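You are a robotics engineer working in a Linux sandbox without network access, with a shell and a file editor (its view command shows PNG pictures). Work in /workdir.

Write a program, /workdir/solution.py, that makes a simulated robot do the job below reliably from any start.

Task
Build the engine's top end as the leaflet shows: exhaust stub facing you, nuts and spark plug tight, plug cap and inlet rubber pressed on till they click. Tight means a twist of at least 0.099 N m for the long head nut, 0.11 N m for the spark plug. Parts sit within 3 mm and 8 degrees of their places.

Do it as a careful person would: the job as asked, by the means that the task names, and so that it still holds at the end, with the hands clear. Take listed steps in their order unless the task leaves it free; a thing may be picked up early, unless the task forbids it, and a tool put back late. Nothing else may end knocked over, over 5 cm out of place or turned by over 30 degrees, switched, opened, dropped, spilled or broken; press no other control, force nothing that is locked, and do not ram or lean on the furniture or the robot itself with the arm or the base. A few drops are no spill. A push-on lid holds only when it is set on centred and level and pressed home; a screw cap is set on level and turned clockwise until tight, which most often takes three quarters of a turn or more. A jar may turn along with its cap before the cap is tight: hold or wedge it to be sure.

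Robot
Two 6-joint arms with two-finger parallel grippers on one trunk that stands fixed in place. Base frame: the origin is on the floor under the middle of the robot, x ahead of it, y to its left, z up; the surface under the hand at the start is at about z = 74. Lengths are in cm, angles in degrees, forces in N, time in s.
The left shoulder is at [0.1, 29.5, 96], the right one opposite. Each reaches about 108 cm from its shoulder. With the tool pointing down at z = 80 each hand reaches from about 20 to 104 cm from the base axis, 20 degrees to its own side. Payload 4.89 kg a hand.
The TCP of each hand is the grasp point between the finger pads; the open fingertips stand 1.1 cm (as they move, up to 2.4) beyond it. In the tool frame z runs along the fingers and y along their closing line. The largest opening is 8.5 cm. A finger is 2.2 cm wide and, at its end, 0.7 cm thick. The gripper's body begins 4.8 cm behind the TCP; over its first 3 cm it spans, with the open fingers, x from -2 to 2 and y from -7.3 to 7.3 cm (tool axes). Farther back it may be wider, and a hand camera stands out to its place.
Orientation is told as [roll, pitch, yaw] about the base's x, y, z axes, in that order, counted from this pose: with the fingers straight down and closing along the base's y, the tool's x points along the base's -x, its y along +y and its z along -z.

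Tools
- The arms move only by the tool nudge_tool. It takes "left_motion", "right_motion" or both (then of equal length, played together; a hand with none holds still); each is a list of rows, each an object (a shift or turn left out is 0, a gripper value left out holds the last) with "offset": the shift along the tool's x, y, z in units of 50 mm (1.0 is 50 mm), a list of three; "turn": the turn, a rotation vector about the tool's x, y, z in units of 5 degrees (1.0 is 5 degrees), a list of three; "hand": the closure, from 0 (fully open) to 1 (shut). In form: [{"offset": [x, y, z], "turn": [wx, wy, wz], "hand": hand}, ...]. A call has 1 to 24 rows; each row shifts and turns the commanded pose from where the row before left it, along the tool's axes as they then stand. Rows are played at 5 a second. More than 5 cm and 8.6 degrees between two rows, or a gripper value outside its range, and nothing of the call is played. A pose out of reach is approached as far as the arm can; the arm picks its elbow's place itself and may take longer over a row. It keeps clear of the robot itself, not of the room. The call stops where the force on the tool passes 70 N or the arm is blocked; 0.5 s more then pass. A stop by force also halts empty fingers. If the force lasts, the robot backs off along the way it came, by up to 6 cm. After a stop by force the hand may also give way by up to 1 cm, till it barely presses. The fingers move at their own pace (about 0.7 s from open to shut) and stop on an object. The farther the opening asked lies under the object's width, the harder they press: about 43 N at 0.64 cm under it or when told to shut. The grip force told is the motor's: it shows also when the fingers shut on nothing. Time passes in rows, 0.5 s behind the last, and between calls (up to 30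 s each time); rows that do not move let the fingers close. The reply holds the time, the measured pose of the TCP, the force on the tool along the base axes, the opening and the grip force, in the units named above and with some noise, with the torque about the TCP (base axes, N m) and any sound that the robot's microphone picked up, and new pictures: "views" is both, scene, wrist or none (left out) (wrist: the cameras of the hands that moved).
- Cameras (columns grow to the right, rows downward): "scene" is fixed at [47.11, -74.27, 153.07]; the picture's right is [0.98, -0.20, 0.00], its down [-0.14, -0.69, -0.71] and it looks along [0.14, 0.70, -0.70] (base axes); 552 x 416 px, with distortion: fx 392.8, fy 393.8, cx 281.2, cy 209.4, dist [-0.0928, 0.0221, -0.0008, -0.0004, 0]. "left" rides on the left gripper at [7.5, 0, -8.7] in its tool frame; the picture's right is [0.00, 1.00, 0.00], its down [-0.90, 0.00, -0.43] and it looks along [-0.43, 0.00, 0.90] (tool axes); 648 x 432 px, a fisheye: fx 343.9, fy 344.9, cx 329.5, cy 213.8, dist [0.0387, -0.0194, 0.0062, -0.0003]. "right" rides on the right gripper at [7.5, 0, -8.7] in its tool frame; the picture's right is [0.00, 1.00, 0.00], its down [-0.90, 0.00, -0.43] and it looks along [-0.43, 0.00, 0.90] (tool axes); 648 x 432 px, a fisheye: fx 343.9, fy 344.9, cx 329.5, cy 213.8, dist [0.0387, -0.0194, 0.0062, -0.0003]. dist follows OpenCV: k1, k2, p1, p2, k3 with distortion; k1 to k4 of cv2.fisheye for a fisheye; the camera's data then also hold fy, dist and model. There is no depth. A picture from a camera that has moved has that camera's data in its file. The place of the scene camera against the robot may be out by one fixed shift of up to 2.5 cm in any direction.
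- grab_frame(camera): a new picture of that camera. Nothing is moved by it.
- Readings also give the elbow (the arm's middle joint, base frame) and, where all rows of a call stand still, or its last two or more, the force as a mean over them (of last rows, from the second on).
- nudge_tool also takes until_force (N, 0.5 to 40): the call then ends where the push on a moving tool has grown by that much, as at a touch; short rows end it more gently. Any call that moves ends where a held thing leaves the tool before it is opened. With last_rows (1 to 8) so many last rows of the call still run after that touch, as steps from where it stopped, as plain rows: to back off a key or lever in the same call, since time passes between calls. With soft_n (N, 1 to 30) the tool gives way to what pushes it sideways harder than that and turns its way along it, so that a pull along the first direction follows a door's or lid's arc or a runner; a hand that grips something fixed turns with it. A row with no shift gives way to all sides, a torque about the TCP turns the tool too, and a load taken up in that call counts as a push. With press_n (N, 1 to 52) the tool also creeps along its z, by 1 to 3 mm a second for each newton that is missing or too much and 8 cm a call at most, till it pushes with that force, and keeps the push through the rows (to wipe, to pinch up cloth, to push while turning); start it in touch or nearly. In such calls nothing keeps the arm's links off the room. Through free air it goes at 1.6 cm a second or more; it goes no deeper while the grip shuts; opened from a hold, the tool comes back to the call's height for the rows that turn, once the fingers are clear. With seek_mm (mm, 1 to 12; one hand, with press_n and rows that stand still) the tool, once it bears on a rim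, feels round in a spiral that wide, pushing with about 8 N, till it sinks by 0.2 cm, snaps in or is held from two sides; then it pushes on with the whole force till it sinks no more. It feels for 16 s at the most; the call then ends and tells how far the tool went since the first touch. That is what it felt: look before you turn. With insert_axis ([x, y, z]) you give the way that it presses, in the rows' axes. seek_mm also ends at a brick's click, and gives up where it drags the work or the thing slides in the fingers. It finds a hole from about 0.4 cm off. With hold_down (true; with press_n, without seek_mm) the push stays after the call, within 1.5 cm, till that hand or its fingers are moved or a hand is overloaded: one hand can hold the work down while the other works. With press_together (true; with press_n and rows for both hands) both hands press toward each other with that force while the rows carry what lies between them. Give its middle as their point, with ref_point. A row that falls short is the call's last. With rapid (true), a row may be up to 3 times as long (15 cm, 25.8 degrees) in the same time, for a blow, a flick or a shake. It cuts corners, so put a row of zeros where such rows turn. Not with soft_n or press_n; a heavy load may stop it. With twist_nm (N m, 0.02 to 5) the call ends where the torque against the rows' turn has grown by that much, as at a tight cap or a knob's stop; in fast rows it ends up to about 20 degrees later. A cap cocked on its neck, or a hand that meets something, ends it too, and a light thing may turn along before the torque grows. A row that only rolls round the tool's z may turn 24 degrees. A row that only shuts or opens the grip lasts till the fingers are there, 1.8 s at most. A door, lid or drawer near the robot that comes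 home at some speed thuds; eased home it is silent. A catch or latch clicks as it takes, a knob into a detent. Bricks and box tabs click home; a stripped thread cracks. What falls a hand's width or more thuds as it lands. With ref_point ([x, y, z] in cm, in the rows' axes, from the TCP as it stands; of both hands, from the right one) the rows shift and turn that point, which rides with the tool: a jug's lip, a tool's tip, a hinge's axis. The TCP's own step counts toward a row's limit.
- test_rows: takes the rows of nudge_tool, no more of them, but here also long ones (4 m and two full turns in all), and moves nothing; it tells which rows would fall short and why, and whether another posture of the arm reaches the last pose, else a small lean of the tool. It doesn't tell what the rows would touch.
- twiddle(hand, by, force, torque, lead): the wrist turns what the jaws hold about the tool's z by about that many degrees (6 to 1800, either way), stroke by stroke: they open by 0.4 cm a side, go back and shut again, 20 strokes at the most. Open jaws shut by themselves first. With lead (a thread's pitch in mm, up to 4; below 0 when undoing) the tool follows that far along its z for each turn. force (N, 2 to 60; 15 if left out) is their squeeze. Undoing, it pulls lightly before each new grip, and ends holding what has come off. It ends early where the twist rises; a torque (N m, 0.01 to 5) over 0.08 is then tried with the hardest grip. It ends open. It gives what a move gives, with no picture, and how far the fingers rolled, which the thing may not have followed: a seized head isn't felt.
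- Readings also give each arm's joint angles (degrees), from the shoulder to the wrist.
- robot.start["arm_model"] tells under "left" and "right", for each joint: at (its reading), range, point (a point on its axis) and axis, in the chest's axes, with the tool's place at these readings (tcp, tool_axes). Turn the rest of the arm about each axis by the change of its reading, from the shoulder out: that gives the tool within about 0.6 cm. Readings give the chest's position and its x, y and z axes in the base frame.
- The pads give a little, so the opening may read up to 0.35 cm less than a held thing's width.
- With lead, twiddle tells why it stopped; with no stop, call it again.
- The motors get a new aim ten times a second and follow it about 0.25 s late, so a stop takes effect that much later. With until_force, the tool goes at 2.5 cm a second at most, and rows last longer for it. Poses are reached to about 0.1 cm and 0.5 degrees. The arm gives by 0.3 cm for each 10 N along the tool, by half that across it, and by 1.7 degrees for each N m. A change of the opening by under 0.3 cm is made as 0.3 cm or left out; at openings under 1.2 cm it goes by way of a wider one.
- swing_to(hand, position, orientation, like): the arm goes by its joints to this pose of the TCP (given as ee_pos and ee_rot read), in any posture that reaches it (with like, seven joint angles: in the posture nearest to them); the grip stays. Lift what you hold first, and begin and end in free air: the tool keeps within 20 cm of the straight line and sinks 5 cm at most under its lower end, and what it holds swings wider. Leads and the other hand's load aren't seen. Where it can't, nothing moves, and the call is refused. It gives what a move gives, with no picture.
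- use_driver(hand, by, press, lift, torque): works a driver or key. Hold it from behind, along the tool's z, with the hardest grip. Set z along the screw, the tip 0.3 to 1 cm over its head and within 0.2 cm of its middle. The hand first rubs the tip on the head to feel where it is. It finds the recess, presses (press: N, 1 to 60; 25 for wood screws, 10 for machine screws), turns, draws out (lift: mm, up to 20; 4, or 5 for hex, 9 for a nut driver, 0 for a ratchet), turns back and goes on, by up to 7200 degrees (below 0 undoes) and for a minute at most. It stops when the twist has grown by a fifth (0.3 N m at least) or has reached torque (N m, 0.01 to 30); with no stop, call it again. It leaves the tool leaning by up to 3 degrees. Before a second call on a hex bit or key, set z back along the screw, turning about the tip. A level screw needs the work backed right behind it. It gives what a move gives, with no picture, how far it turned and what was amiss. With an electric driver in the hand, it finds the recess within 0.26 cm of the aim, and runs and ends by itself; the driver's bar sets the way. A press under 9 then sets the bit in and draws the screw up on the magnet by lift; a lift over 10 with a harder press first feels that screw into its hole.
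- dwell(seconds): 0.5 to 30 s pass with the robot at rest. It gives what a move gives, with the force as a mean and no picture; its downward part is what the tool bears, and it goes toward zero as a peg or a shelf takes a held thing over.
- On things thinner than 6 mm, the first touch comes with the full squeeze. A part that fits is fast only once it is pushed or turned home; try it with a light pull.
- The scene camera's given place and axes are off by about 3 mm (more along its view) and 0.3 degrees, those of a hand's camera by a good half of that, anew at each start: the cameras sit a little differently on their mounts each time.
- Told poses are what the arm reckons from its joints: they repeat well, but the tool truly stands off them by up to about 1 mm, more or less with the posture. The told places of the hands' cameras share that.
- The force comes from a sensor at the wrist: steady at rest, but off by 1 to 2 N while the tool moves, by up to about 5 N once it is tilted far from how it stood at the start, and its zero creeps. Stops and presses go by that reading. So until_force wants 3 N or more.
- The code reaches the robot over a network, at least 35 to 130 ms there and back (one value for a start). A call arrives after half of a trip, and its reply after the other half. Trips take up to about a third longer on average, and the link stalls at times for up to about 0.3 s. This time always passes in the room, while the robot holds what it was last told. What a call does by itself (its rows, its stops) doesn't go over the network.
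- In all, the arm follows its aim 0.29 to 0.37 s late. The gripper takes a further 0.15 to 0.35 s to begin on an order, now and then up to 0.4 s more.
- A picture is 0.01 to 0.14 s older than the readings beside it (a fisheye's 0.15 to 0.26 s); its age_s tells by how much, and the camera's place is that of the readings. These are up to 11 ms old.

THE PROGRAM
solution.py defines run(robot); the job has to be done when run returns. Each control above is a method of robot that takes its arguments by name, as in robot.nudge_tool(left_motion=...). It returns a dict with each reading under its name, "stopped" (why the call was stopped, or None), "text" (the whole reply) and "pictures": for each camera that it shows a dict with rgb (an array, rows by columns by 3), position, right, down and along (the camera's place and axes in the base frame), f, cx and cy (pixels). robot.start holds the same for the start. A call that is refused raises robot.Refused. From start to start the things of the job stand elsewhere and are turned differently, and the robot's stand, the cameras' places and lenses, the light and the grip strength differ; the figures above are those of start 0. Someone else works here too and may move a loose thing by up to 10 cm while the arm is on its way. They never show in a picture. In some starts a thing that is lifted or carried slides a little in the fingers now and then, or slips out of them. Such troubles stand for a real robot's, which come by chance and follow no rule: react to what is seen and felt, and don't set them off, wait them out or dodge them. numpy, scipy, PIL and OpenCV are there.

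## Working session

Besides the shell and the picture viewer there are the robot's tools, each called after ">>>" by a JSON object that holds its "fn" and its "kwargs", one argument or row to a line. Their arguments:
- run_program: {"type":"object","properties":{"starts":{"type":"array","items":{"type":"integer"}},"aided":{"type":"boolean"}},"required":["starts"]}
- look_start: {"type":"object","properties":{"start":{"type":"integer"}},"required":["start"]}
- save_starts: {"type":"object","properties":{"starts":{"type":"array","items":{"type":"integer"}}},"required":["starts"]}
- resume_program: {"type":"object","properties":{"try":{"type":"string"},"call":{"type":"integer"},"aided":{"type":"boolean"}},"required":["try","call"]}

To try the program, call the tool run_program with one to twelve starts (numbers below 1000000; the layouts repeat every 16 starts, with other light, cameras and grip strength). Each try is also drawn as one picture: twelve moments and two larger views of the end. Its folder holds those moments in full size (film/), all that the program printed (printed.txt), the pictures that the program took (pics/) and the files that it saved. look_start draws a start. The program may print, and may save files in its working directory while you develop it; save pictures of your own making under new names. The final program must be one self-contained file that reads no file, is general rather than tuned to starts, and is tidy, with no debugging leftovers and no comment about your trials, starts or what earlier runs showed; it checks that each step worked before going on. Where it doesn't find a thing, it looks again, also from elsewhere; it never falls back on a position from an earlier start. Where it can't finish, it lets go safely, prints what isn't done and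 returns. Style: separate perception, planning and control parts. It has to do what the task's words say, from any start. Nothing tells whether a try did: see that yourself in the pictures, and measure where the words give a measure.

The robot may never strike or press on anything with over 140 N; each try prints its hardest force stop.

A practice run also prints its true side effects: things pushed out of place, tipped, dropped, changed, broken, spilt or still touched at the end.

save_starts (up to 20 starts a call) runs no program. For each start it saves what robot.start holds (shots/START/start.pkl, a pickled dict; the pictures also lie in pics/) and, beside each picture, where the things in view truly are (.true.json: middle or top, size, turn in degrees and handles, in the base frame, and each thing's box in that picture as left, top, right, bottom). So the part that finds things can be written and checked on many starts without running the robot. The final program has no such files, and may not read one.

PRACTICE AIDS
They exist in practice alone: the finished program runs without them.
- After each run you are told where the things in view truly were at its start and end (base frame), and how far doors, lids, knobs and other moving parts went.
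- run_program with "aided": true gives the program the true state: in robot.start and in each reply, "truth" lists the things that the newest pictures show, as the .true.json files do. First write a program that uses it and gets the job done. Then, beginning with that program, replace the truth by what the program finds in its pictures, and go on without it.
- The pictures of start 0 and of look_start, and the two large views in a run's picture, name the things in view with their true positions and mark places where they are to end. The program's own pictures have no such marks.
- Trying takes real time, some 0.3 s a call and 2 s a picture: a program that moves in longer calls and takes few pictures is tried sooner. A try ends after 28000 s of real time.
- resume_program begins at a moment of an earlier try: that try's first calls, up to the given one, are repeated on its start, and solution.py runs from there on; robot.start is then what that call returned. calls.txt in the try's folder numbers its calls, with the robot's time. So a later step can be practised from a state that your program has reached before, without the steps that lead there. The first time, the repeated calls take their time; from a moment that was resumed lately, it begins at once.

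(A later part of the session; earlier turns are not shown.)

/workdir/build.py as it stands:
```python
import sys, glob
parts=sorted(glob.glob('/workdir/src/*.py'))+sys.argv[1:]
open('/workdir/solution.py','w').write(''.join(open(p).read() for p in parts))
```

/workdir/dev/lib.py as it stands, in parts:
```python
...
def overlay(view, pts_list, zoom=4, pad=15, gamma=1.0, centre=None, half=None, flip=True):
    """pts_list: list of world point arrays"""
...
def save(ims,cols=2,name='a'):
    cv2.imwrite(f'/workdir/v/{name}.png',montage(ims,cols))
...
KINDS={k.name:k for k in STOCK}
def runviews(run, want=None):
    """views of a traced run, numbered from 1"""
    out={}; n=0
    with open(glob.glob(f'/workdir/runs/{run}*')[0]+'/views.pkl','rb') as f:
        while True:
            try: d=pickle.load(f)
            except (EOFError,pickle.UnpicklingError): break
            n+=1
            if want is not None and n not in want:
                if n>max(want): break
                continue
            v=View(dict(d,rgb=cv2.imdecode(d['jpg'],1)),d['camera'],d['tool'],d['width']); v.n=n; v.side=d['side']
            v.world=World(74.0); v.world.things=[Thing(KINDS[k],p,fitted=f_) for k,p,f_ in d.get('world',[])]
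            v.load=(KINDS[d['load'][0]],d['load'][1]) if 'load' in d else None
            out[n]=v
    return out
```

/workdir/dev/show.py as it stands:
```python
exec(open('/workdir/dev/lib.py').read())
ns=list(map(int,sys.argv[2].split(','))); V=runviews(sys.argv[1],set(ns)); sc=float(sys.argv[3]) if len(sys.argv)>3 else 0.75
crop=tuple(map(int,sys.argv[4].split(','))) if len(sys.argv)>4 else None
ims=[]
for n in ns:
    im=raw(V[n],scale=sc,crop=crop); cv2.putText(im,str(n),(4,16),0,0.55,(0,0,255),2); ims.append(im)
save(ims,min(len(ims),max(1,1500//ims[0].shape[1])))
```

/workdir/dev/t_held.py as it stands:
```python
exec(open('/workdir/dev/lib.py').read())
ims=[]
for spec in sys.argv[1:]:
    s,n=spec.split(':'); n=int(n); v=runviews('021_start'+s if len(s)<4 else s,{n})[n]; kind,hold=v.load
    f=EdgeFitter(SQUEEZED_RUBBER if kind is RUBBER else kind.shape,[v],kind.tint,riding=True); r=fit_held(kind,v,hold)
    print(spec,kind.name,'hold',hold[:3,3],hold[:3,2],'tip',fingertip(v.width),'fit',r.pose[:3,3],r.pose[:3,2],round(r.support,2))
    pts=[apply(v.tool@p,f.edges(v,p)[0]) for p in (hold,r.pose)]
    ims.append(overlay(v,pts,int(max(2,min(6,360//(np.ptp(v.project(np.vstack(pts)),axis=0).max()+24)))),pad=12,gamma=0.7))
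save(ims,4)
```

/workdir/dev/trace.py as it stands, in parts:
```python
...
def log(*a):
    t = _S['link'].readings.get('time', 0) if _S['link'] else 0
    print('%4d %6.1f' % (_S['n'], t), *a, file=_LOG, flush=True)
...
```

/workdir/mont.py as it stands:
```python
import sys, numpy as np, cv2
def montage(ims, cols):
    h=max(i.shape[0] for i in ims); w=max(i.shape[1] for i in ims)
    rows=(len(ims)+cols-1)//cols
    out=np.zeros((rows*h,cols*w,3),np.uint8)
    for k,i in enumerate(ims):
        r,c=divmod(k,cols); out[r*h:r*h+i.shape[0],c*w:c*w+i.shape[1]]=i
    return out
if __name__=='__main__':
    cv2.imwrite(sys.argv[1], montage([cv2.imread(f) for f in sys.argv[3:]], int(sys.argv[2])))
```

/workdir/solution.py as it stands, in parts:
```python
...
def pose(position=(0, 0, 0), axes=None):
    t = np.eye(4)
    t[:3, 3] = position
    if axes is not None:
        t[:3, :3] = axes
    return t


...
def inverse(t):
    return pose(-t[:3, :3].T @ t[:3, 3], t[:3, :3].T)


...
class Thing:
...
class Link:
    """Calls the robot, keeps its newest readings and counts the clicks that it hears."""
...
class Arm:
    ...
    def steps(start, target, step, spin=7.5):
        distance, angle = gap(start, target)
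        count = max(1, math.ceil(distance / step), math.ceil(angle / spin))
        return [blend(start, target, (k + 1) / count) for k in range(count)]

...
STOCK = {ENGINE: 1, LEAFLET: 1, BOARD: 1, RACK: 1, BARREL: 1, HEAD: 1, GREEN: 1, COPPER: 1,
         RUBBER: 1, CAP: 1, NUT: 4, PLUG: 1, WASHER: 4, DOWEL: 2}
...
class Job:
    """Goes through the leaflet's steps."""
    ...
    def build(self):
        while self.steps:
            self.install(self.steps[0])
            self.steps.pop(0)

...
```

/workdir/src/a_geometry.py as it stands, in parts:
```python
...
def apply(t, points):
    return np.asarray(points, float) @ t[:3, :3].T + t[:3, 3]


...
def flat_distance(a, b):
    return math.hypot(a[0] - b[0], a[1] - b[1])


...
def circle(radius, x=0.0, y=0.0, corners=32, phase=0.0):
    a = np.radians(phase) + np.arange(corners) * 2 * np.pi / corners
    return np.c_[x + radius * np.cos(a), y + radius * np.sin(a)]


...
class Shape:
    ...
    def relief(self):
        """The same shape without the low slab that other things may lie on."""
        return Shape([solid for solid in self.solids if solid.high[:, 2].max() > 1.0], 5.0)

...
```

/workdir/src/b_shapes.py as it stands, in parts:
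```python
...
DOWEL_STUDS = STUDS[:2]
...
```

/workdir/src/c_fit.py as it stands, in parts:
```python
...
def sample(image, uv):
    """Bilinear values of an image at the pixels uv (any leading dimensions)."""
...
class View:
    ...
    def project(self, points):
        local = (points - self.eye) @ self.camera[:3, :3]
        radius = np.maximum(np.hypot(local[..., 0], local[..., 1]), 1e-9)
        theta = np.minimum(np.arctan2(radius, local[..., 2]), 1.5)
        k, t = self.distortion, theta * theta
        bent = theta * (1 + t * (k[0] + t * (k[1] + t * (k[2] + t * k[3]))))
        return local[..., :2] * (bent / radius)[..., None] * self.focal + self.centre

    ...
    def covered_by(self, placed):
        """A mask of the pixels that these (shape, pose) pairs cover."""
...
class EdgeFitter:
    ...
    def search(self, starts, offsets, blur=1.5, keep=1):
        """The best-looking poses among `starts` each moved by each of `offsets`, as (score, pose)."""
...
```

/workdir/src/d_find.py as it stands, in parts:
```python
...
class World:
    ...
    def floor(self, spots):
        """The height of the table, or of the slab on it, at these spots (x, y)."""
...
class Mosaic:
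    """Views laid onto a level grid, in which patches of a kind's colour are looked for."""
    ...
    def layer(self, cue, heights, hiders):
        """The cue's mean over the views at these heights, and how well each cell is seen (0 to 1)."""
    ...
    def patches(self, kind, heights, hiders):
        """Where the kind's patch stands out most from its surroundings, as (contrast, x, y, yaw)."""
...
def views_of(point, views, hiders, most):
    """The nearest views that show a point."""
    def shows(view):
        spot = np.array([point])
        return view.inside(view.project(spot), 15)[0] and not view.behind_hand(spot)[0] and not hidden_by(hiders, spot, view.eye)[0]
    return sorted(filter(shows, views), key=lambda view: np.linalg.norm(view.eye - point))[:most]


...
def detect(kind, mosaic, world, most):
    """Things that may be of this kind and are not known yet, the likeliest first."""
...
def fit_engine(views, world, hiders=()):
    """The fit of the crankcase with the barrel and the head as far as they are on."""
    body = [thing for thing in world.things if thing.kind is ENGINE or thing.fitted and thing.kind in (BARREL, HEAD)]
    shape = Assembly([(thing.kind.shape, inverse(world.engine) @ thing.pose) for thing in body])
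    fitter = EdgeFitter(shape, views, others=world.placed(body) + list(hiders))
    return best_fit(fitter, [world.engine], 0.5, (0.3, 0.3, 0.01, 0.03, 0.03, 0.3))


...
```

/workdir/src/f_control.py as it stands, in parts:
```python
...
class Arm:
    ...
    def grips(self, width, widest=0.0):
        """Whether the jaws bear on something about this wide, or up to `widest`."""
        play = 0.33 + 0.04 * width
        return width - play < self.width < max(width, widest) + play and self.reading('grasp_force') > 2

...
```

View /workdir/v/a.png

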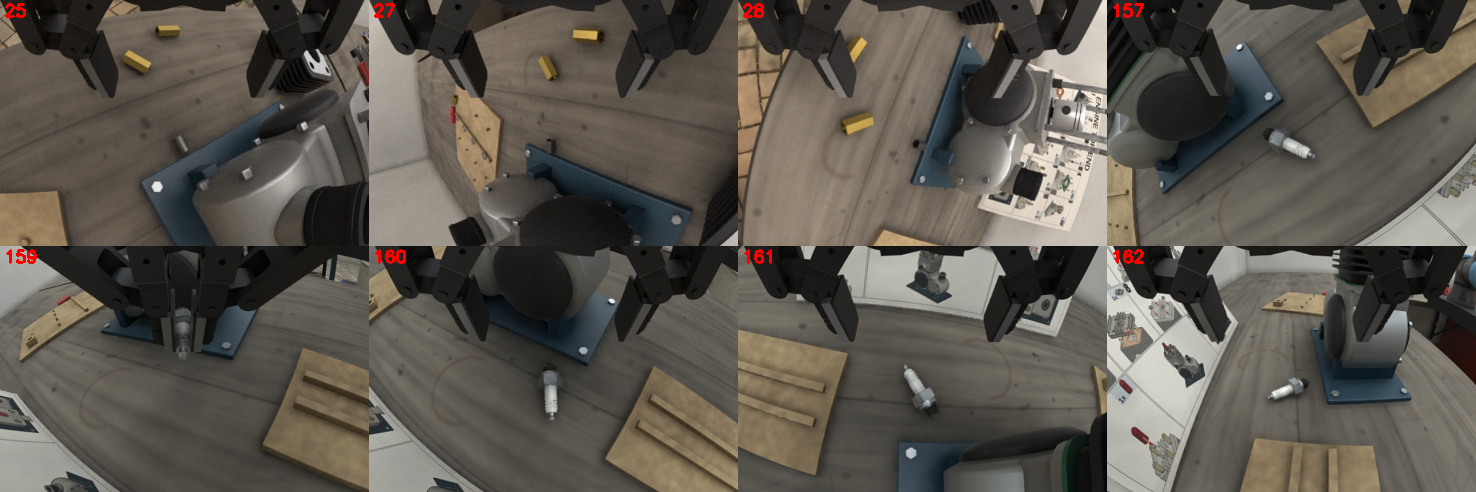

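```bash
cd /workdir && for s in 32 34 35 36 38 39 40 41 42 44 45 47; do echo -n "$s: "; awk '/====/{k=$4} k=="inlet"' runs/021_start$s/log.txt | grep -E "^ *[0-9]+ +[0-9.]+ +(\. [lr] 2 +\[|plan|SETB|lowered|-- press|held)|press_n|heard" | sed -E 's/^ *[0-9]+ +[0-9.]+ +//; s/\. [lr] [0-9]+ +(\{[^}]*\})? *\[[^]]*\] (w [0-9.]+ g [0-9.]+) F \[[^]]*\] Tz [-0-9.]+/\1\2/; s/plan (l|r)[a-z]* cost [0-9.]+ (lean [0-9]+).*/\1\2/; s/held v[0-9]+ (s[0-9.]+).*/\1/; s/stopped in.*//; s/.until_force.: //; s/.press_n.: /P/' | grep -v "w 8\." | tr '\n' '|' | sed 's/  */ /g' | cut -c1-330; echo; done; python3 dev/show.py 021_start36 39,40,41,42 0.57; cp v/a.png v/b.png;  python3 dev/show.py 021_start45 37,38,39,40 0.57; python3 -c "
import cv2,numpy as np; cv2.imwrite('/workdir/v/a.png',np.vstack([cv2.imread('/workdir/v/b.png'),cv2.imread('/workdir/v/a.png')]))"
```

```text
32: rlean 0|rlean 0|w 3.23 g 4.3 |s0.78|s0.75|lowered [ 0.01 0.01 12.28]|{P8}w 3.61 g 18.1 |{P15}w 3.61 g 18.5 |w 4.52 g 0.1 |-- press_on_top|{P15}w 2.2 g 0.1 |{P30}w 2.28 g 2.6 heard: snap|

34: rlean 29|rlean 28|w 3.32 g 4.1 |s0.58|s0.70|lowered [ 0.05 0.02 12.38]|{P8}w 3.6 g 14.8 |{P15}w 3.6 g 14.3 |w 4.61 g 0.2 |-- press_on_top|{P15}w 2.24 g 0.5 |{P30}w 2.28 g 2.3 heard: snap|

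35: rlean 19|rlean 21|w 3.2 g 3.7 |s0.67|s0.74|lowered [ 0.01 0.02 12.44]|{P8}w 3.59 g 17.7 |{P15}w 3.59 g 19.5 |w 4.52 g 0.1 |-- press_on_top|{P15}w 2.24 g 1.1 heard: snap|

36: rlean 15|rlean 15|w 3.33 g 2.3 |w 4.91 g 0.1 |SETBACK the fingers missed the inlet rubber|rlean 15|rlean 15|w 3.17 g 4.1 |s0.55|s0.53|lowered [ 0.04 0.02 12.42]|{P8}w 3.43 g 13.8 |{P15}w 3.41 g 13.9 |w 4.47 g 0.1 |-- press_on_top|{P15}w 2.21 g 0.6 |{P30}w 2.24 g 3.2 heard: snap|

38: rlean 0|rlean 0|w 3.29 g 1.6 |s0.50|SETBACK the inlet rubber slipped out|plan right NONE|rlean 0|w 3.25 g 3.2 |s0.62|s0.64|lowered [ 0.03 0.04 12.52]|{P8}w 3.39 g 8.6 |{P15}w 3.39 g 9.0 |w 4.58 g 0.1 |-- press_on_top|{P15}w 2.2 g 0.6 |{P30}w 2.27 g 2.5 heard: snap|

39: rlean 20|rlean 19|w 3.13 g 4.5 |s0.70|s0.64|lowered [ 0.03 0.03 12.36]|{P8}w 3.41 g 13.3 |{P15}w 3.41 g 13.4 heard: snap|w 4.5 g 0.0 |

40: rlean 0|rlean 0|w 3.27 g 4.6 |s0.70|s0.73|lowered [-0.05 -0. 12.33]|{P8}w 3.6 g 14.7 |{P15}w 3.6 g 14.6 |w 4.59 g 0.0 |-- press_on_top|{P15}w 2.25 g 0.5 |{P30}w 2.31 g 2.6 heard: snap|

41: rlean 0|rlean 0|w 3.24 g 3.7 |s0.57|s0.72|lowered [ 0.01 -0.01 12.36]|{P8}w 3.47 g 12.9 |{P15}w 3.43 g 10.7 heard: snap|w 4.6 g 0.1 |

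42: rlean 0|rlean 0|w 3.28 g 0.8 |s0.73|s0.76|lowered [ 0.02 0.04 12.35]|{P8}w 3.59 g 11.6 |{P15}w 3.59 g 11.8 heard: snap|w 4.64 g 0.0 |

44: rlean 0|rlean 0|w 3.15 g 4.5 |s0.82|s0.79|lowered [ 0.05 -0.03 12.41]|{P8}w 3.52 g 14.3 |{P15}w 3.4 g 12.0 |w 4.49 g 0.1 |-- press_on_top|{P15}w 2.21 g 0.4 |{P30}w 2.23 g 2.5 heard: snap|

45: rlean 30|rlean 30|w 3.27 g 3.5 |s0.68|s0.53|s0.52|{P8, 'seek_mm': 3}w 3.4 g 8.9 the right tool went since the first touch: [0.22, 0.09, -0.86] | |lowered [ 0.06 0.37 12.05]|{P8}w 3.45 g 8.8 |{P15}w 3.4 g 9.3 |w 4.6 g 0.0 |-- press_on_top|{P15}w 2.2 g 0.1 |{P30}w 2.25 g 1.8 heard: snap|

47: rlean 0|rlean 0|w 3.28 g 3.3 |s0.61|s0.64|lowered [-0. -0. 12.43]|{P8}w 3.52 g 9.8 |{P15}w 3.39 g 7.8 |w 4.61 g 0.1 |-- press_on_top|{P15}w 2.21 g 0.3 |{P30}w 2.24 g 2.5 heard: snap|
```

View /workdir/v/a.png

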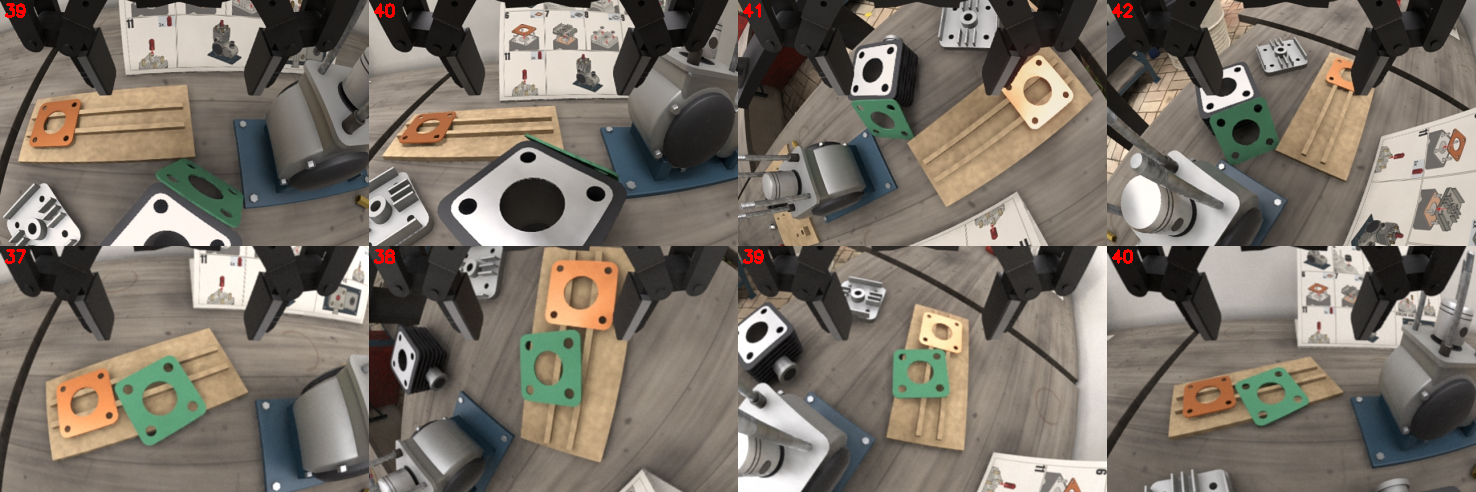

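```bash
cd /workdir
cat > dev/t_cue.py <<'E'
exec(open('/workdir/dev/lib.py').read())
run=sys.argv[1]; ns=list(map(int,sys.argv[2].split(','))); kind=KINDS[sys.argv[3]]; c=np.array(eval(sys.argv[4]))
V=runviews(run,set(ns)); views=[V[n] for n in ns]; w=views[0].world
w.things=[t for t in w.things if not(t.kind is kind and flat_distance(t.middle,c)<4)]
m=Mosaic(views,c[:2]-17,c[:2]+17,74.); hid=w.relief()
lay,seen=m.layer(kind.cue,w.floor(m.grid)+kind.patch_height,hid)
print([np.round(p,2) for p in m.patches(kind,w.floor(m.grid),hid)[:4]])
ims=[cv2.resize((np.dstack([lay,lay,np.maximum(lay,0.4*(1-seen))])*255).astype(np.uint8)[::-1,::-1],None,fx=2,fy=2)]
for v,sh in zip(views,m.shades):
    cue=kind.cue(*sh.transpose(2,0,1)).astype(np.float32); cov=v.covered_by(hid)
    ims.append(cv2.resize((np.dstack([cue,cue,np.maximum(cue,0.4*cov)])*255).astype(np.uint8)[::-1,::-1],None,fx=.6,fy=.6))
    print(v.n, sample(sh,v.project(c[None])), len(views_of(c+(0,0,.4),[v],hid,4)))
save(ims,len(ims),sys.argv[5] if len(sys.argv)>5 else 'a')
print([(t.middle,t.contrast,t.support) for t in detect(kind,m,w,3)])
E
export OMP_NUM_THREADS=1; python3 dev/t_cue.py 021_start34 160,161 "spark plug" "(85.6,9.05,75.)" b; python3 dev/t_cue.py 021_start34 25,26 dowel "(67.1,-6.7,74.6)" c; python3 -c "
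import cv2,numpy as np; cv2.imwrite('/workdir/v/a.png',np.vstack([cv2.imread('/workdir/v/b.png'),cv2.imread('/workdir/v/c.png')]))"
```

```text
[array([  0.52, 102.35,   2.8 ,  90.  ]), array([  0.52, 102.35,   2.55,  90.  ]), array([  0.52, 102.35,   2.3 ,  90.  ]), array([  0.52, 102.35,   2.05,  90.  ])]
160 [[ 0.645 -0.052 -0.091]] 1
161 [[ 0.615 -0.054 -0.1  ]] 1
[]
[array([  0.59,  74.85, -23.7 ,   0.  ]), array([ 0.14, 54.85, -1.95,  0.  ]), array([ 0.14, 58.35, -6.7 ,  0.  ]), array([ 0.13, 57.6 , -7.7 ,  0.  ])]
25 [[ 0.453  0.022 -0.013]] 1
26 [[ 0.424 -0.033 -0.082]] 1
[]
```

View /workdir/v/a.png

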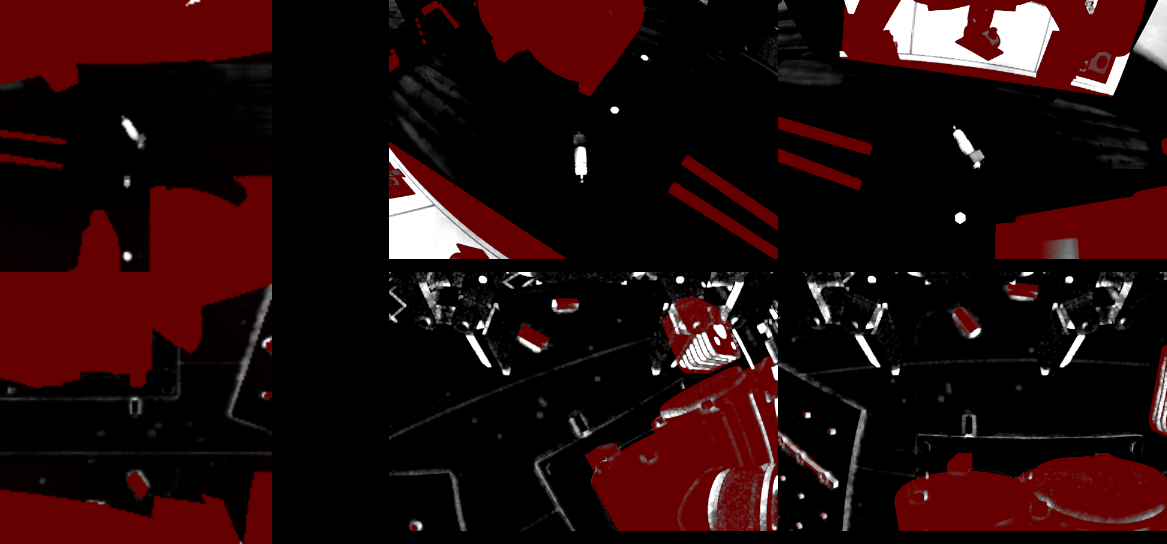

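```bash
cd /workdir && python3 - <<'E'
import glob,re,collections
R=collections.defaultdict(list)
for f in sorted(glob.glob('runs/021_start*/log.txt')):
    k='';seq=None
    for l in open(f):
        if '====' in l: k=' '.join(l.split()[3:5]).split('(')[0].strip()
        if 'aimed' in l: seq=''
        elif 'lowered' in l and seq is not None:
            z=l.split('[')[1].split(']')[0].split()[-1]; R[k].append(f'{z}{seq}'); seq=None
        elif seq is not None and 'TOUCH' in l: seq+='t'
        elif seq is not None and 'seek' in l: seq+='S'
for k,v in R.items(): print(k,' '.join(v))
E
export OMP_NUM_THREADS=1; python3 dev/t_held.py 35:111 38:131 44:111 39:113 40:99 47:104 41:141 32:114 | cut -c1-200
```

```text
inlet rubber 12.28 12.38 12.44 12.42 12.52 12.36 12.33 12.36 12.35 12.41 12.05ttS 12.43
dowel 13.85ttS 14.6 14.79t 14.65 14.81 14.62 13.88tttS 14.67 14.73 14.82 14.66 14.71t 14.82 14.73 14.7 14.63 14.66 14.61 14.68 14.65t 14.54 13.55ttS 14.6 14.68t
green gasket 19.19 19.08 19.14 19.11 19.13 19.14 19.11 19.17 19.09 19.1
barrel 14.02ttS 14.02ttS 14.01ttStS 14.ttSttStS 14.03ttStS 14.ttS 13.95ttS 14.11ttStStStStS 14.09ttS 14.03ttS
copper gasket 21.18 21.15 21.15 21.15 21.18 21.18 21.19 21.19 21.18 21.13
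head 21.05 20.99 20.98tt 20.91 20.95 20.94 20.97t 21.01 20.95 20.98
washer 23.01t 22.91 22.78 22.88 22.54ttS 23.04tt 22.8 23.1tt 22.59ttS 22.55ttS 22.86t 22.87 22.85 22.91 22.9t 22.84 22.87 22.96 22.55ttS 22.87 22.96t 22.86 22.85 22.86t 22.89 22.89t 22.86t 22.8 22.86 22.84 22.88 22.83 22.03ttS 22.9 22.93 22.88 22.84 22.91 22.93t 22.9t
head nut 23.2t 23.14t 23.17ttS 23.17t 23.24ttS 23.18t 23.24t 23.22tt 23.29tt 23.26t 23.17ttS 23.17t 23.19t 23.16t 23.2t 23.21t 23.18ttS 23.19ttS 23.18ttS 23.27t 23.14t 23.18ttS 23.21t 23.19tt 23.14t 23.19t 23.14t 23.1t 23.17t 23.21ttS 23.18t 23.16ttS 23.22t 23.14ttS 22.91
spark plug 23.01ttS 22.92t 22.77 22.79 22.9 23.14t 22.88 22.79
plug cap 25.24ttS 25.31ttS 25.94tt 25.61t 25.31ttS
35:111 spark plug hold [-3.558 -0.     4.031] [ 0.866 -0.    -0.5  ] tip 2.4341176470588235 fit [-4.618 -0.01   5.11 ] [ 0.874 -0.005 -0.487] 0.69
38:131 spark plug hold [-3.88   0.     3.258] [ 0.94   0.    -0.342] tip 2.4329411764705884 fit [-4.842  0.007  4.324] [ 0.932  0.003 -0.363] 0.62
44:111 spark plug hold [-3.482  0.     4.043] [ 0.866  0.    -0.5  ] tip 2.4329411764705884 fit [-3.699  0.     5.679] [ 0.645  0.001 -0.765] 0.58
39:113 spark plug hold [ 3.904 -0.001  3.258] [-0.933  0.001 -0.36 ] tip 2.4329411764705884 fit [ 3.903 -0.002  3.26 ] [-0.933  0.003 -0.36 ] 0.58
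40:99 head nut hold [-1.529  0.001  3.365] [ 0.862 -0.    -0.506] tip 2.4376470588235293 fit [-0.83   0.001  4.205] [ 0.587 -0.001 -0.81 ] 0.74
47:104 head nut hold [-1.516 -0.034  3.372] [ 0.861 -0.002 -0.508] tip 2.4376470588235293 fit [-0.972 -0.029  4.605] [ 0.575  0.005 -0.818] 0.76
41:141 plug cap hold [-2.257 -0.004  3.331] [ 0.865  0.    -0.501] tip 2.425 fit [-2.693 -0.008  3.83 ] [ 0.82   0.001 -0.573] 0.9
32:114 spark plug hold [4.029 0.    2.744] [-0.985  0.    -0.174] tip 2.4329411764705884 fit [ 3.874 -0.008  3.059] [-0.989  0.002 -0.15 ] 0.64
```

View /workdir/v/a.png

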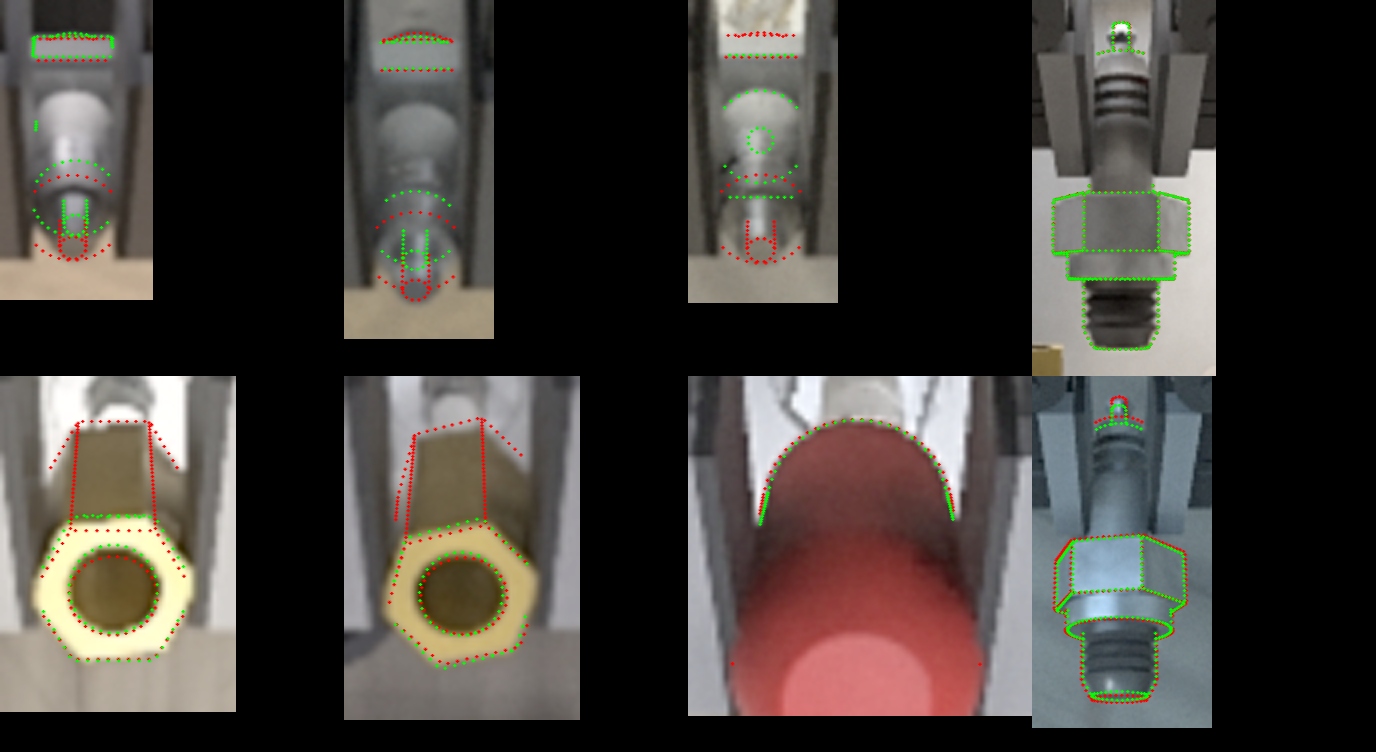

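```bash
cd /workdir && for s in 32 36 40 45; do awk '/-- press_dowel/{p=1} /done press_dowel/{p=0; print "--"} p' runs/021_start$s/log.txt | grep -E "press_n|g [1-9][0-9]|SETB" | sed -E 's/^ *[0-9]+ +[0-9.]+ +//; s/  */ /g; s/Tz [-0-9.]*//' | cut -c1-130; done; python3 - <<'E'
import glob,re
for f in sorted(glob.glob('runs/021_start*/log.txt')):
    out=[];cur=None
    for l in open(f):
        if '-- screw' in l: cur=dict(n=0,tw=[],ev='')
        elif cur is not None:
            if "twist_nm" in l: cur['n']+=1
            m=re.search(r'twist (-?[\d.]+) w([\d.]+)',l)
            if m: cur['tw'].append(float(m[1]))
            if 'tightened' in l: cur['ev']+=('T' if 'True' in l else 'f')+'%d(%.2f)'%(len(cur['tw'])-1,abs(cur['tw'][-1]-cur['tw'][0])); cur['tw']=[]
            if 'heard' in l: cur['ev']+='['+l.split('heard:')[1].split('|')[0].strip()+']'
            if 'done screw' in l or 'SETBACK' in l: out.append('%d:%s'%(cur['n'],cur['ev'])); cur=None
    print(f[14:16],' '.join(out))
E
grep -h "ON v" runs/021_start*/log.txt | grep -v -E "washer|plug" | awk '{k=$5; for(i=5;i<=NF;i++) if($i ~ /^s0\./){s=substr($i,2)}; z=$(NF-1); if(z=="]") z=$(NF-2); gsub(/\]/,"",z); a[k]=a[k]" "s"/"z} END{for(k in a) print k a[k]}'
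```

```text
. r 2 [66.44 6.26 91.05] w 1.1 g 37.8 F [-0.4 0.5 -0.4]  
. r 8 {'press_n': 15} [66.45 6.29 90.51] w 1.1 g 37.7 F [-1.8 -1.5 14.2]  
. r 8 {'press_n': 40} [66.43 6.3 90.49] w 1.1 g 37.9 F [-5.6 -6.1 39.9]  
. r 2 [72.65 -0.24 91.03] w 1.22 g 37.4 F [0.6 0.7 1.1]  
. r 8 {'press_n': 15} [72.63 -0.28 90.91] w 1.22 g 38.0 F [-2.9 -0.3 15. ]  
. r 8 {'press_n': 40} [72.61 -0.31 90.51] w 1.22 g 37.3 F [-7.1 -0.8 40.4]  
. r 2 [71.18 6.08 91.02] w 1.12 g 43.2 F [0.8 0.2 1. ]  
. r 8 {'press_n': 15} [71.16 6.1 91.01] w 1.12 g 43.2 F [-1. -1.8 15. ]  
. r 8 {'press_n': 40} [71.15 6.12 90.45] w 1.12 g 42.3 F [-3.8 -3.9 40.2]  
. r 2 [77.53 -0.3 91.01] w 1.12 g 42.9 F [ 0.1 -0.8 0.5]  
. r 8 {'press_n': 15} [77.55 -0.32 90.52] w 1.12 g 43.1 F [-3. -1.1 15. ]  
. r 8 {'press_n': 40} [77.53 -0.33 90.44] w 1.12 g 42.7 F [-7.9 -1.9 38.6]  
. r 2 [71.22 6.1 91.06] w 1.2 g 36.1 F [-0.1 -0.4 -0.1]  
. r 8 {'press_n': 15} [71.22 6.1 91.04] w 1.2 g 35.5 F [-1.3 -2.5 14.8]  
. r 8 {'press_n': 40} [71.24 6.1 90.52] w 1.2 g 35.6 F [-5.8 -6.8 40. ]  
. r 2 [77.6 -0.2 90.99] w 1.17 g 35.9 F [-0.4 0.7 -1. ]  
. r 8 {'press_n': 15} [77.6 -0.19 90.71] w 1.11 g 36.1 F [-2.9 -0.5 14.2]  
. r 8 {'press_n': 40} [77.59 -0.2 90.47] w 1.11 g 35.5 F [-9.2 -1.8 39.8]  
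. r 2 [81.17 6.04 90.91] w 1.12 g 43.9 F [-0.7 0.1 1.3]  
. r 8 {'press_n': 15} [81.17 6.07 90.56] w 1.12 g 43.7 F [-2.4 -1.6 12.7]  
. r 8 {'press_n': 40} [81.14 6.07 90.32] w 1.12 g 43.4 F [-6.5 -5.2 39.6]  
. r 2 [87.52 -0.61 90.94] w 1.2 g 42.8 F [0. 0.9 1. ]  
. r 8 {'press_n': 15} [87.54 -0.61 90.71] w 1.15 g 44.0 F [-2.5 0.2 13.7]  
. r 8 {'press_n': 40} [87.56 -0.62 90.24] w 1.15 g 44.2 F [-2.3 0.7 40.9]  
32 12:T5(0.20) 10:T5(0.20) 10:T2(0.29) 10:T11(0.31) 12:T2(0.19)
34 10:T2(0.26) 10:T3(0.20) 11:f5(0.08)T9(0.16) 10:T2(0.29) 12:T2(0.20)
35 10:T2(0.39) 10:T2(0.35) 10:T8(0.29) 10:T2(0.41) 0: 0: 0:
36 
38 10:T12(0.20) 10:T4(0.21) 10:T2(0.32) 11:f4(0.12)T8(0.22) 0: 0: 0:
39 10:T2(0.34) 10:T4(0.21) 10:T7(0.27) 10:T2(0.17) 12:T3(0.20)
40 0: 0: 0:
41 12:T3(0.18) 10:T4(0.20) 10:T8(0.32) 11:f4(0.06)T8(0.28) 12:T2(0.19)
42 10:T2(0.24) 10:T2(0.22) 11:f5(0.01)T9(0.32) 10:T8(0.32) 12:T2(0.19)
44 10:T2(0.31) 10:T7(0.20) 10:T8(0.36) 10:T2(0.36) 0: 0: 0:
45 
47 10:T2(0.27) 0: 0: 0:
barrel 0.85/0.01 0.81/-0.09 0.88/-0.05 0.91/0. 0.83/-0.02 0.87/-0.08 0.85/-0. 0.89/-0.03 0.89/-0.06 0.83/-0.1
dowel 0.74/0.52 0.75/0.52 0.69/0.01 0.72/0.19 0.78/4.2 0.69/1.5 0.78/0.62 0.70/2.99 0.45/0.76 0.50/0.5 0.78/4.44 0.76/0.62 0.75/0.48 0.61/0.75 0.80/0.77 0.74/0.51 0.55/4.47 0.69/1.01 0.70/4.44 0.63/0.23 0.64/0.76 0.68/0.26 0.49/2.24 0.70/0.42
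inlet 0.79/0.17 0.77/0.05 0.76/-0.03 0.84/0.34 0.74/0.01 0.79/-0.07 0.77/0.12 0.78/-0.03 0.78/-0.1 0.71/0.03 0.83/0.35 0.71/-0.02
copper 0.85/-0.04 0.86/-0.03 0.89/-0.02 0.87/0.01 0.86/0.07 0.89/-0.03 0.87/-0.02 0.92/-0.02 0.86/-0.03 0.75/-0.
head 0.87/-0.05 0.78/1.16 0.88/0.42 0.82/1.02 0.81/1.37 0.87/-0.06 0.72/1.13 0.84/0.59 0.78/0.83 0.82/0.98 0.86/-0.01 0.68/0.97 0.71/0.79 0.69/0.93 0.71/0.57 0.86/-0.08 0.73/0.34 0.80/0.63 0.75/0.59 0.85/0.54 0.85/-0.02 0.77/0.97 0.81/0.81 0.78/1. 0.92/0.81 0.86/-0.05 0.43/1.21 0.87/-0.05 0.73/1.03 0.85/0.59 0.81/0.59 0.85/0.58 0.89/-0.02 0.76/1.01 0.90/0.91 0.86/0.37 0.84/0.59 0.85/-0.09 0.79/0.96 0.84/0.61 0.81/1.01 0.76/0.63 0.83/-0.12 0.70/1.03 0.33/0.51
green 0.91/0.06 0.93/-0.09 0.47/0.09 0.86/0.62 0.94/1.05 0.86/0.02 0.93/0.08 0.90/-0.01 0.93/-0.09 0.87/0.48
```

```bash
cd /workdir && cat > dev/t_dowel.py <<'E'
exec(open('/workdir/dev/lib.py').read())
import re
ims=[]
for s in sys.argv[1:]:
    run='021_start'+s if len(s)<4 else s
    L=open(glob.glob(f'/workdir/runs/{run}*')[0]+'/log.txt').read()
    seg=L[L.index('==== green'):]; seg=seg[:seg.index('==== barrel')] if '==== barrel' in seg else seg
    ns=[int(x) for x in re.findall(r'ON v(\d+)',seg)]
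    if ns: ns=[ns[0]]
    else: continue
    V=runviews(run,set(ns))
    for n in ns:
        v=V[n]; w=v.world; e=fit_engine([v],w).pose
        for st in DOWEL_STUDS:
            ring=lambda z: apply(e,np.c_[circle(0.59,*st,16),np.full(16,z)])
            im=overlay(v,[ring(14.9)[::2],ring(15.4)[::2]],4,centre=apply(e,(*st,14.8)),half=22,gamma=0.7)
            cv2.putText(im,s,(2,12),0,0.45,(0,255,255),1); ims.append(im)
save(ims,8)
E
export OMP_NUM_THREADS=1; python3 dev/t_dowel.py 32 34 35 38 39 40 41 42 44 47
```

```text
(no output)
```

View /workdir/v/a.png

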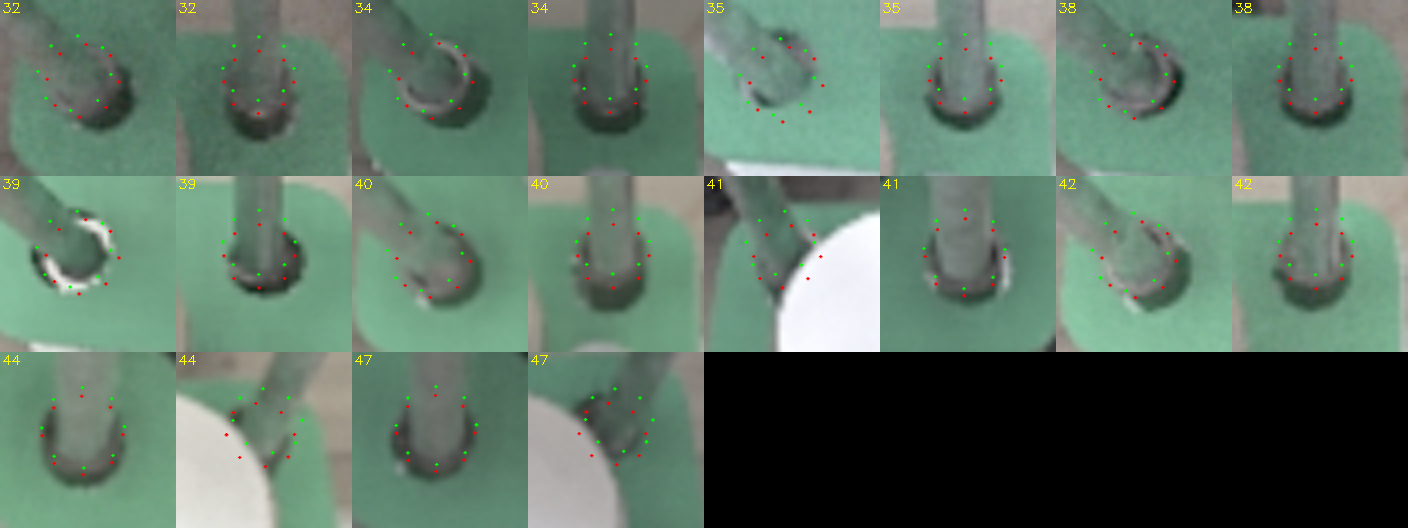

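```bash
cd /workdir; python3 - <<'E'
import glob,re
for f in sorted(glob.glob('runs/021_start*/log.txt')+glob.glob('runs/019_start*/log.txt')):
    out=[];cur=None
    for l in open(f):
        if 'lowered' in l: low=l.split('[')[1].split(']')[0].split()[-1]
        if '-- press_dowel' in l: cur=[]
        elif cur is not None:
            m=re.search(r'\[ *([-\d.]+) +([-\d.]+) +([-\d.]+) *\] w ([\d.]+) g ([\d.]+) F \[ *([-\d.]+) +([-\d.]+) +([-\d.]+)',l)
            if m and float(m[5])>10: cur.append((float(m[3]),m[4],m[6],m[7],'heard' in l))
            if 'done press_dowel' in l: out.append('low %s w%s '%(low,cur[0][1])+' '.join('%.2f%s(%s,%s)'%(cur[0][0]-c[0],'!'*c[4],c[2],c[3]) for c in cur[1:])); cur=None
    print(f.split('/')[1][9:],' | '.join(out))
E
grep -c . runs/021_start36/printed.txt; ls runs/021_start36/pics | wc -l
```

```text
3 low 14.67 w1.12 0.24(-0.9,-2.3) 0.67(-5.8,-6.9) | low 14.73 w1.12 0.00(-3.5,-1.3) 0.59(-7.4,-1.5)
7 low 14.71 w1.12 0.01(-0.3,-2.1) 0.57(-3.8,-6.3) | low 14.73 w1.12 0.01(-3.8,-2.1) 0.57(-9.,-3.5)
32 low 13.85 w1.1 0.54(-1.8,-1.5) 0.56(-5.6,-6.1) | low 14.6 w1.22 0.12(-2.9,-0.3) 0.52(-7.1,-0.8)
34 low 14.79 w1.16 0.20(-2.4,-1.7) 0.53(-2.9,-3.) | low 14.65 w1.12 0.21(-2.7,-1.) 0.51(-8.4,-2.6)
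35 low 14.81 w1.2 0.20(-1.2,0.5) 0.60(-4.9,-3.3) | low 14.62 w1.12 0.18(-1.6,0.1) 0.60(-7.9,-1.4)
36 low 13.88 w1.12 0.01(-1.,-1.8) 0.57(-3.8,-3.9) | low 14.67 w1.12 0.49(-3.,-1.1) 0.57(-7.9,-1.9)
38 low 14.73 w1.15 0.23(-4.4,-3.2) 0.62(-6.1,-7.5) | low 14.82 w1.15 0.20(-1.6,-3.1) 0.58(-4.,-2.9)
39 low 14.66 w1.15 0.28(-1.4,-1.9) 0.57(-5.5,-6.2) | low 14.71 w1.21 0.44(-2.2,-0.8) 0.58(-8.2,-2.2)
40 low 14.82 w1.2 0.02(-1.3,-2.5) 0.54(-5.8,-6.8) | low 14.73 w1.17 0.28(-2.9,-0.5) 0.52(-9.2,-1.8)
41 low 14.7 w1.17 0.23(-1.6,-3.5) 0.56(-3.7,-4.9) | low 14.63 w1.13 0.28(-2.5,0.8) 0.56(-7.9,-0.2)
42 low 14.66 w1.21 0.19(-1.3,-4.2) 0.57(-7.4,-8.9) | low 14.61 w1.13 0.19(-2.2,0.1) 0.57(-7.6,-0.6)
44 low 14.68 w1.13 0.48(-2.,-3.) 0.59(-4.9,-6.3) | low 14.65 w1.13 0.05(-1.9,-0.8) 0.59(-8.,-2.)
45 low 14.54 w1.12 0.35(-2.4,-1.6) 0.59(-6.5,-5.2) | low 13.55 w1.2 0.23(-2.5,0.2) 0.70(-2.3,0.7)
47 low 14.6 w1.12 0.29(-1.6,-4.9) 0.65(-5.9,-9.1) | low 14.68 w1.2 0.16(-2.9,1.3) 0.62(-7.3,2.9)
10
202
```

```bash
cd /workdir && cat > dev/mkresume.py <<'E'
"""mkresume.py RUN VIEW script.py : builds solution.py that goes on from that view's grab_frame call"""
exec(open('/workdir/dev/lib.py').read())
import base64, subprocess
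run, n, script = sys.argv[1], int(sys.argv[2]), sys.argv[3]
folder = glob.glob(f'/workdir/runs/{run}*')[0]; s = int(folder.split('start')[1])
V = runviews(run, set(range(1, n + 1)))
grabs = [l.split()[0] for l in open(folder + '/calls.txt') if 'grab_frame' in l]
st = pickle.load(open(f'/workdir/shots/{s}/start.pkl', 'rb'))
v = V[n]
mounts = {w.side: (inverse(w.tool) @ w.camera).tolist() for w in V.values()}
state = dict(start={k: st[k] for k in ('arm_model', 'chest position', 'chest axes')}, mounts=mounts, side=v.side,
             things=[(t.kind.name, t.pose.tolist(), t.fitted) for t in v.world.things], load=v.load and (v.load[0].name, v.load[1].tolist()))
open('/workdir/dev/_state.py', 'w').write('\nSTATE = %r\n' % json.loads(json.dumps(state, default=lambda a: np.asarray(a).tolist())) + '''
def resumed(robot):
    robot.start.update(STATE['start']); job = _S['job'] = Job(robot); kinds = {k.name: k for k in STOCK}
    job.world.things = [Thing(kinds[k], np.array(p), 0.5, 0.8, f) for k, p, f in STATE['things']]
    for arm in job.crew.arms: arm.mount = np.array(STATE['mounts'][arm.side])
    job.scout.surveys = 1
    for t in job.world.things:
        if t.fitted: job.steps.pop(0)
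    return job, job.crew.arms[STATE['side'] == 'right']
def truth(name):
    return [t for t in _S['truth'] if name in t['name']]
_call2 = Link.call
def call2(self, name, **kw):
    r = _call2(self, name, **kw)
    if r.get('truth'): _S['truth'] = r['truth']['things'] if isinstance(r['truth'], dict) else r['truth']
    return r
Link.call = call2
''')
subprocess.run(['python3', '/workdir/build.py', '/workdir/dev/trace.py', '/workdir/dev/_state.py', script])
print('resume', folder.split('/')[-1], 'call', grabs[n - 1])
E
head -3 runs/021_start36/calls.txt | cut -c1-200; awk '/==== dowel/{k++} k==1' runs/021_start36/log.txt | grep -v "w 8\." | sed -E 's/  */ /g; s/Tz [-0-9.]*//' | cut -c1-170
```

```text
1 1.1 s dwell
2 1.1 s grab_frame
3 2.2 s dwell
 82 174.8 ==== dowel (-2.9, 2.9)
 82 174.8 plan right cost 2.43 lean 15 open 1.9 direct True
 89 192.4 detect dowel v[21, 22]: [66.96 3.88 74.82] c0.37 s0.84 z1.00; [69.1 10.24 74.59] c0.14 s0.55 z0.00
 89 192.4 plan right cost 1.12 lean 24 open 2.5 direct True
 90 207.4 . r 24 [62.56 4.23 83.21] w 2.6 g 0.0 F [0.5 0.2 1.6]  
 93 211.2 again v23 s0.77/0.84 d[-0.04 -0.04 -0. ]
 95 214.8 . r 7 {'until_force': 5} [66.19 3.69 76.91] w 2.6 g 0.0 F [1.1 0.3 1.1]  
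 96 216.5 . r 2 [66.19 3.68 76.91] w 1.12 g 42.5 F [1.3 0.2 0.9]  
 100 220.7 held v24 s0.83 n59 d[0.02 0. 0. ] a0.2
 103 227.0 held v25 s0.67 n59 d[-0.02 -0. 0. ] a0.1
 103 227.0 engine v25 s0.69 n835 d[-0.02 0.04 -0. ] y-0.12
 104 228.5 aimed lean 24 err [ 0.02 0.01 -0.02]
 105 230.3 . r 8 {'until_force': 4} [ 70.97 6.29 100.48] w 1.12 g 42.5 F [1. 0.7 0.4]  stopped in row 6 (right hand): TOUCH
 106 232.0 . r 5 {'until_force': 4} [70.96 6.29 99.77] w 1.12 g 42.7 F [0.7 0.4 0.6]  
 107 233.7 . r 21 {'until_force': 6} [70.95 6.29 98.76] w 1.12 g 42.8 F [1.1 0.2 0.8]  stopped in row 6 (right hand): TOUCH
 108 234.8 . r 18 {'until_force': 6} [70.96 6.29 98.72] w 1.12 g 42.2 F [0.7 0.5 0.6]  stopped in row 3 (right hand): TOUCH
 109 247.6 . r 4 {'press_n': 8, 'seek_mm': 3} [70.97 6.28 90.78] w 1.12 g 42.6 F [1.3 0.3 0.4]  
 109 247.6 lowered [ 0.01 0.03 13.88]
 110 249.1 . r 2 [70.97 6.28 90.78] w 2.0 g 0.0 F [1.4 0.3 0.8]  
 113 252.1 engine v26 s0.58 n637 d[-0.01 0.05 -0. ] y-0.20
 113 252.1 ON v26 dowel s0.78 n94 off[-0.12 0.09 0.62] lean1.2
 113 252.1 -- press_dowel
 114 259.7 . r 5 [69.59 6.96 96.41] w 2.52 g 0.0 F [ 1. 0.5 -0.3]  
 116 260.8 engine v27 s0.59 n689 d[-0.12 0.04 -0. ] y-0.00
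 118 264.4 . r 7 {'until_force': 5} [71.18 6.09 91.02] w 2.52 g 0.1 F [0.8 0.4 0.9]  
 119 266.1 . r 2 [71.18 6.08 91.02] w 1.12 g 43.2 F [0.8 0.2 1. ]  
 120 268.5 . r 8 {'press_n': 15} [71.16 6.1 91.01] w 1.12 g 43.2 F [-1. -1.8 15. ]  
 121 270.8 . r 8 {'press_n': 40} [71.15 6.12 90.45] w 1.12 g 42.3 F [-3.8 -3.9 40.2]  
 122 273.0 . r 2 [71.17 6.13 90.46] w 2.52 g 0.2 F [0.8 0.4 0.5]  
 123 274.7 done press_dowel None
```

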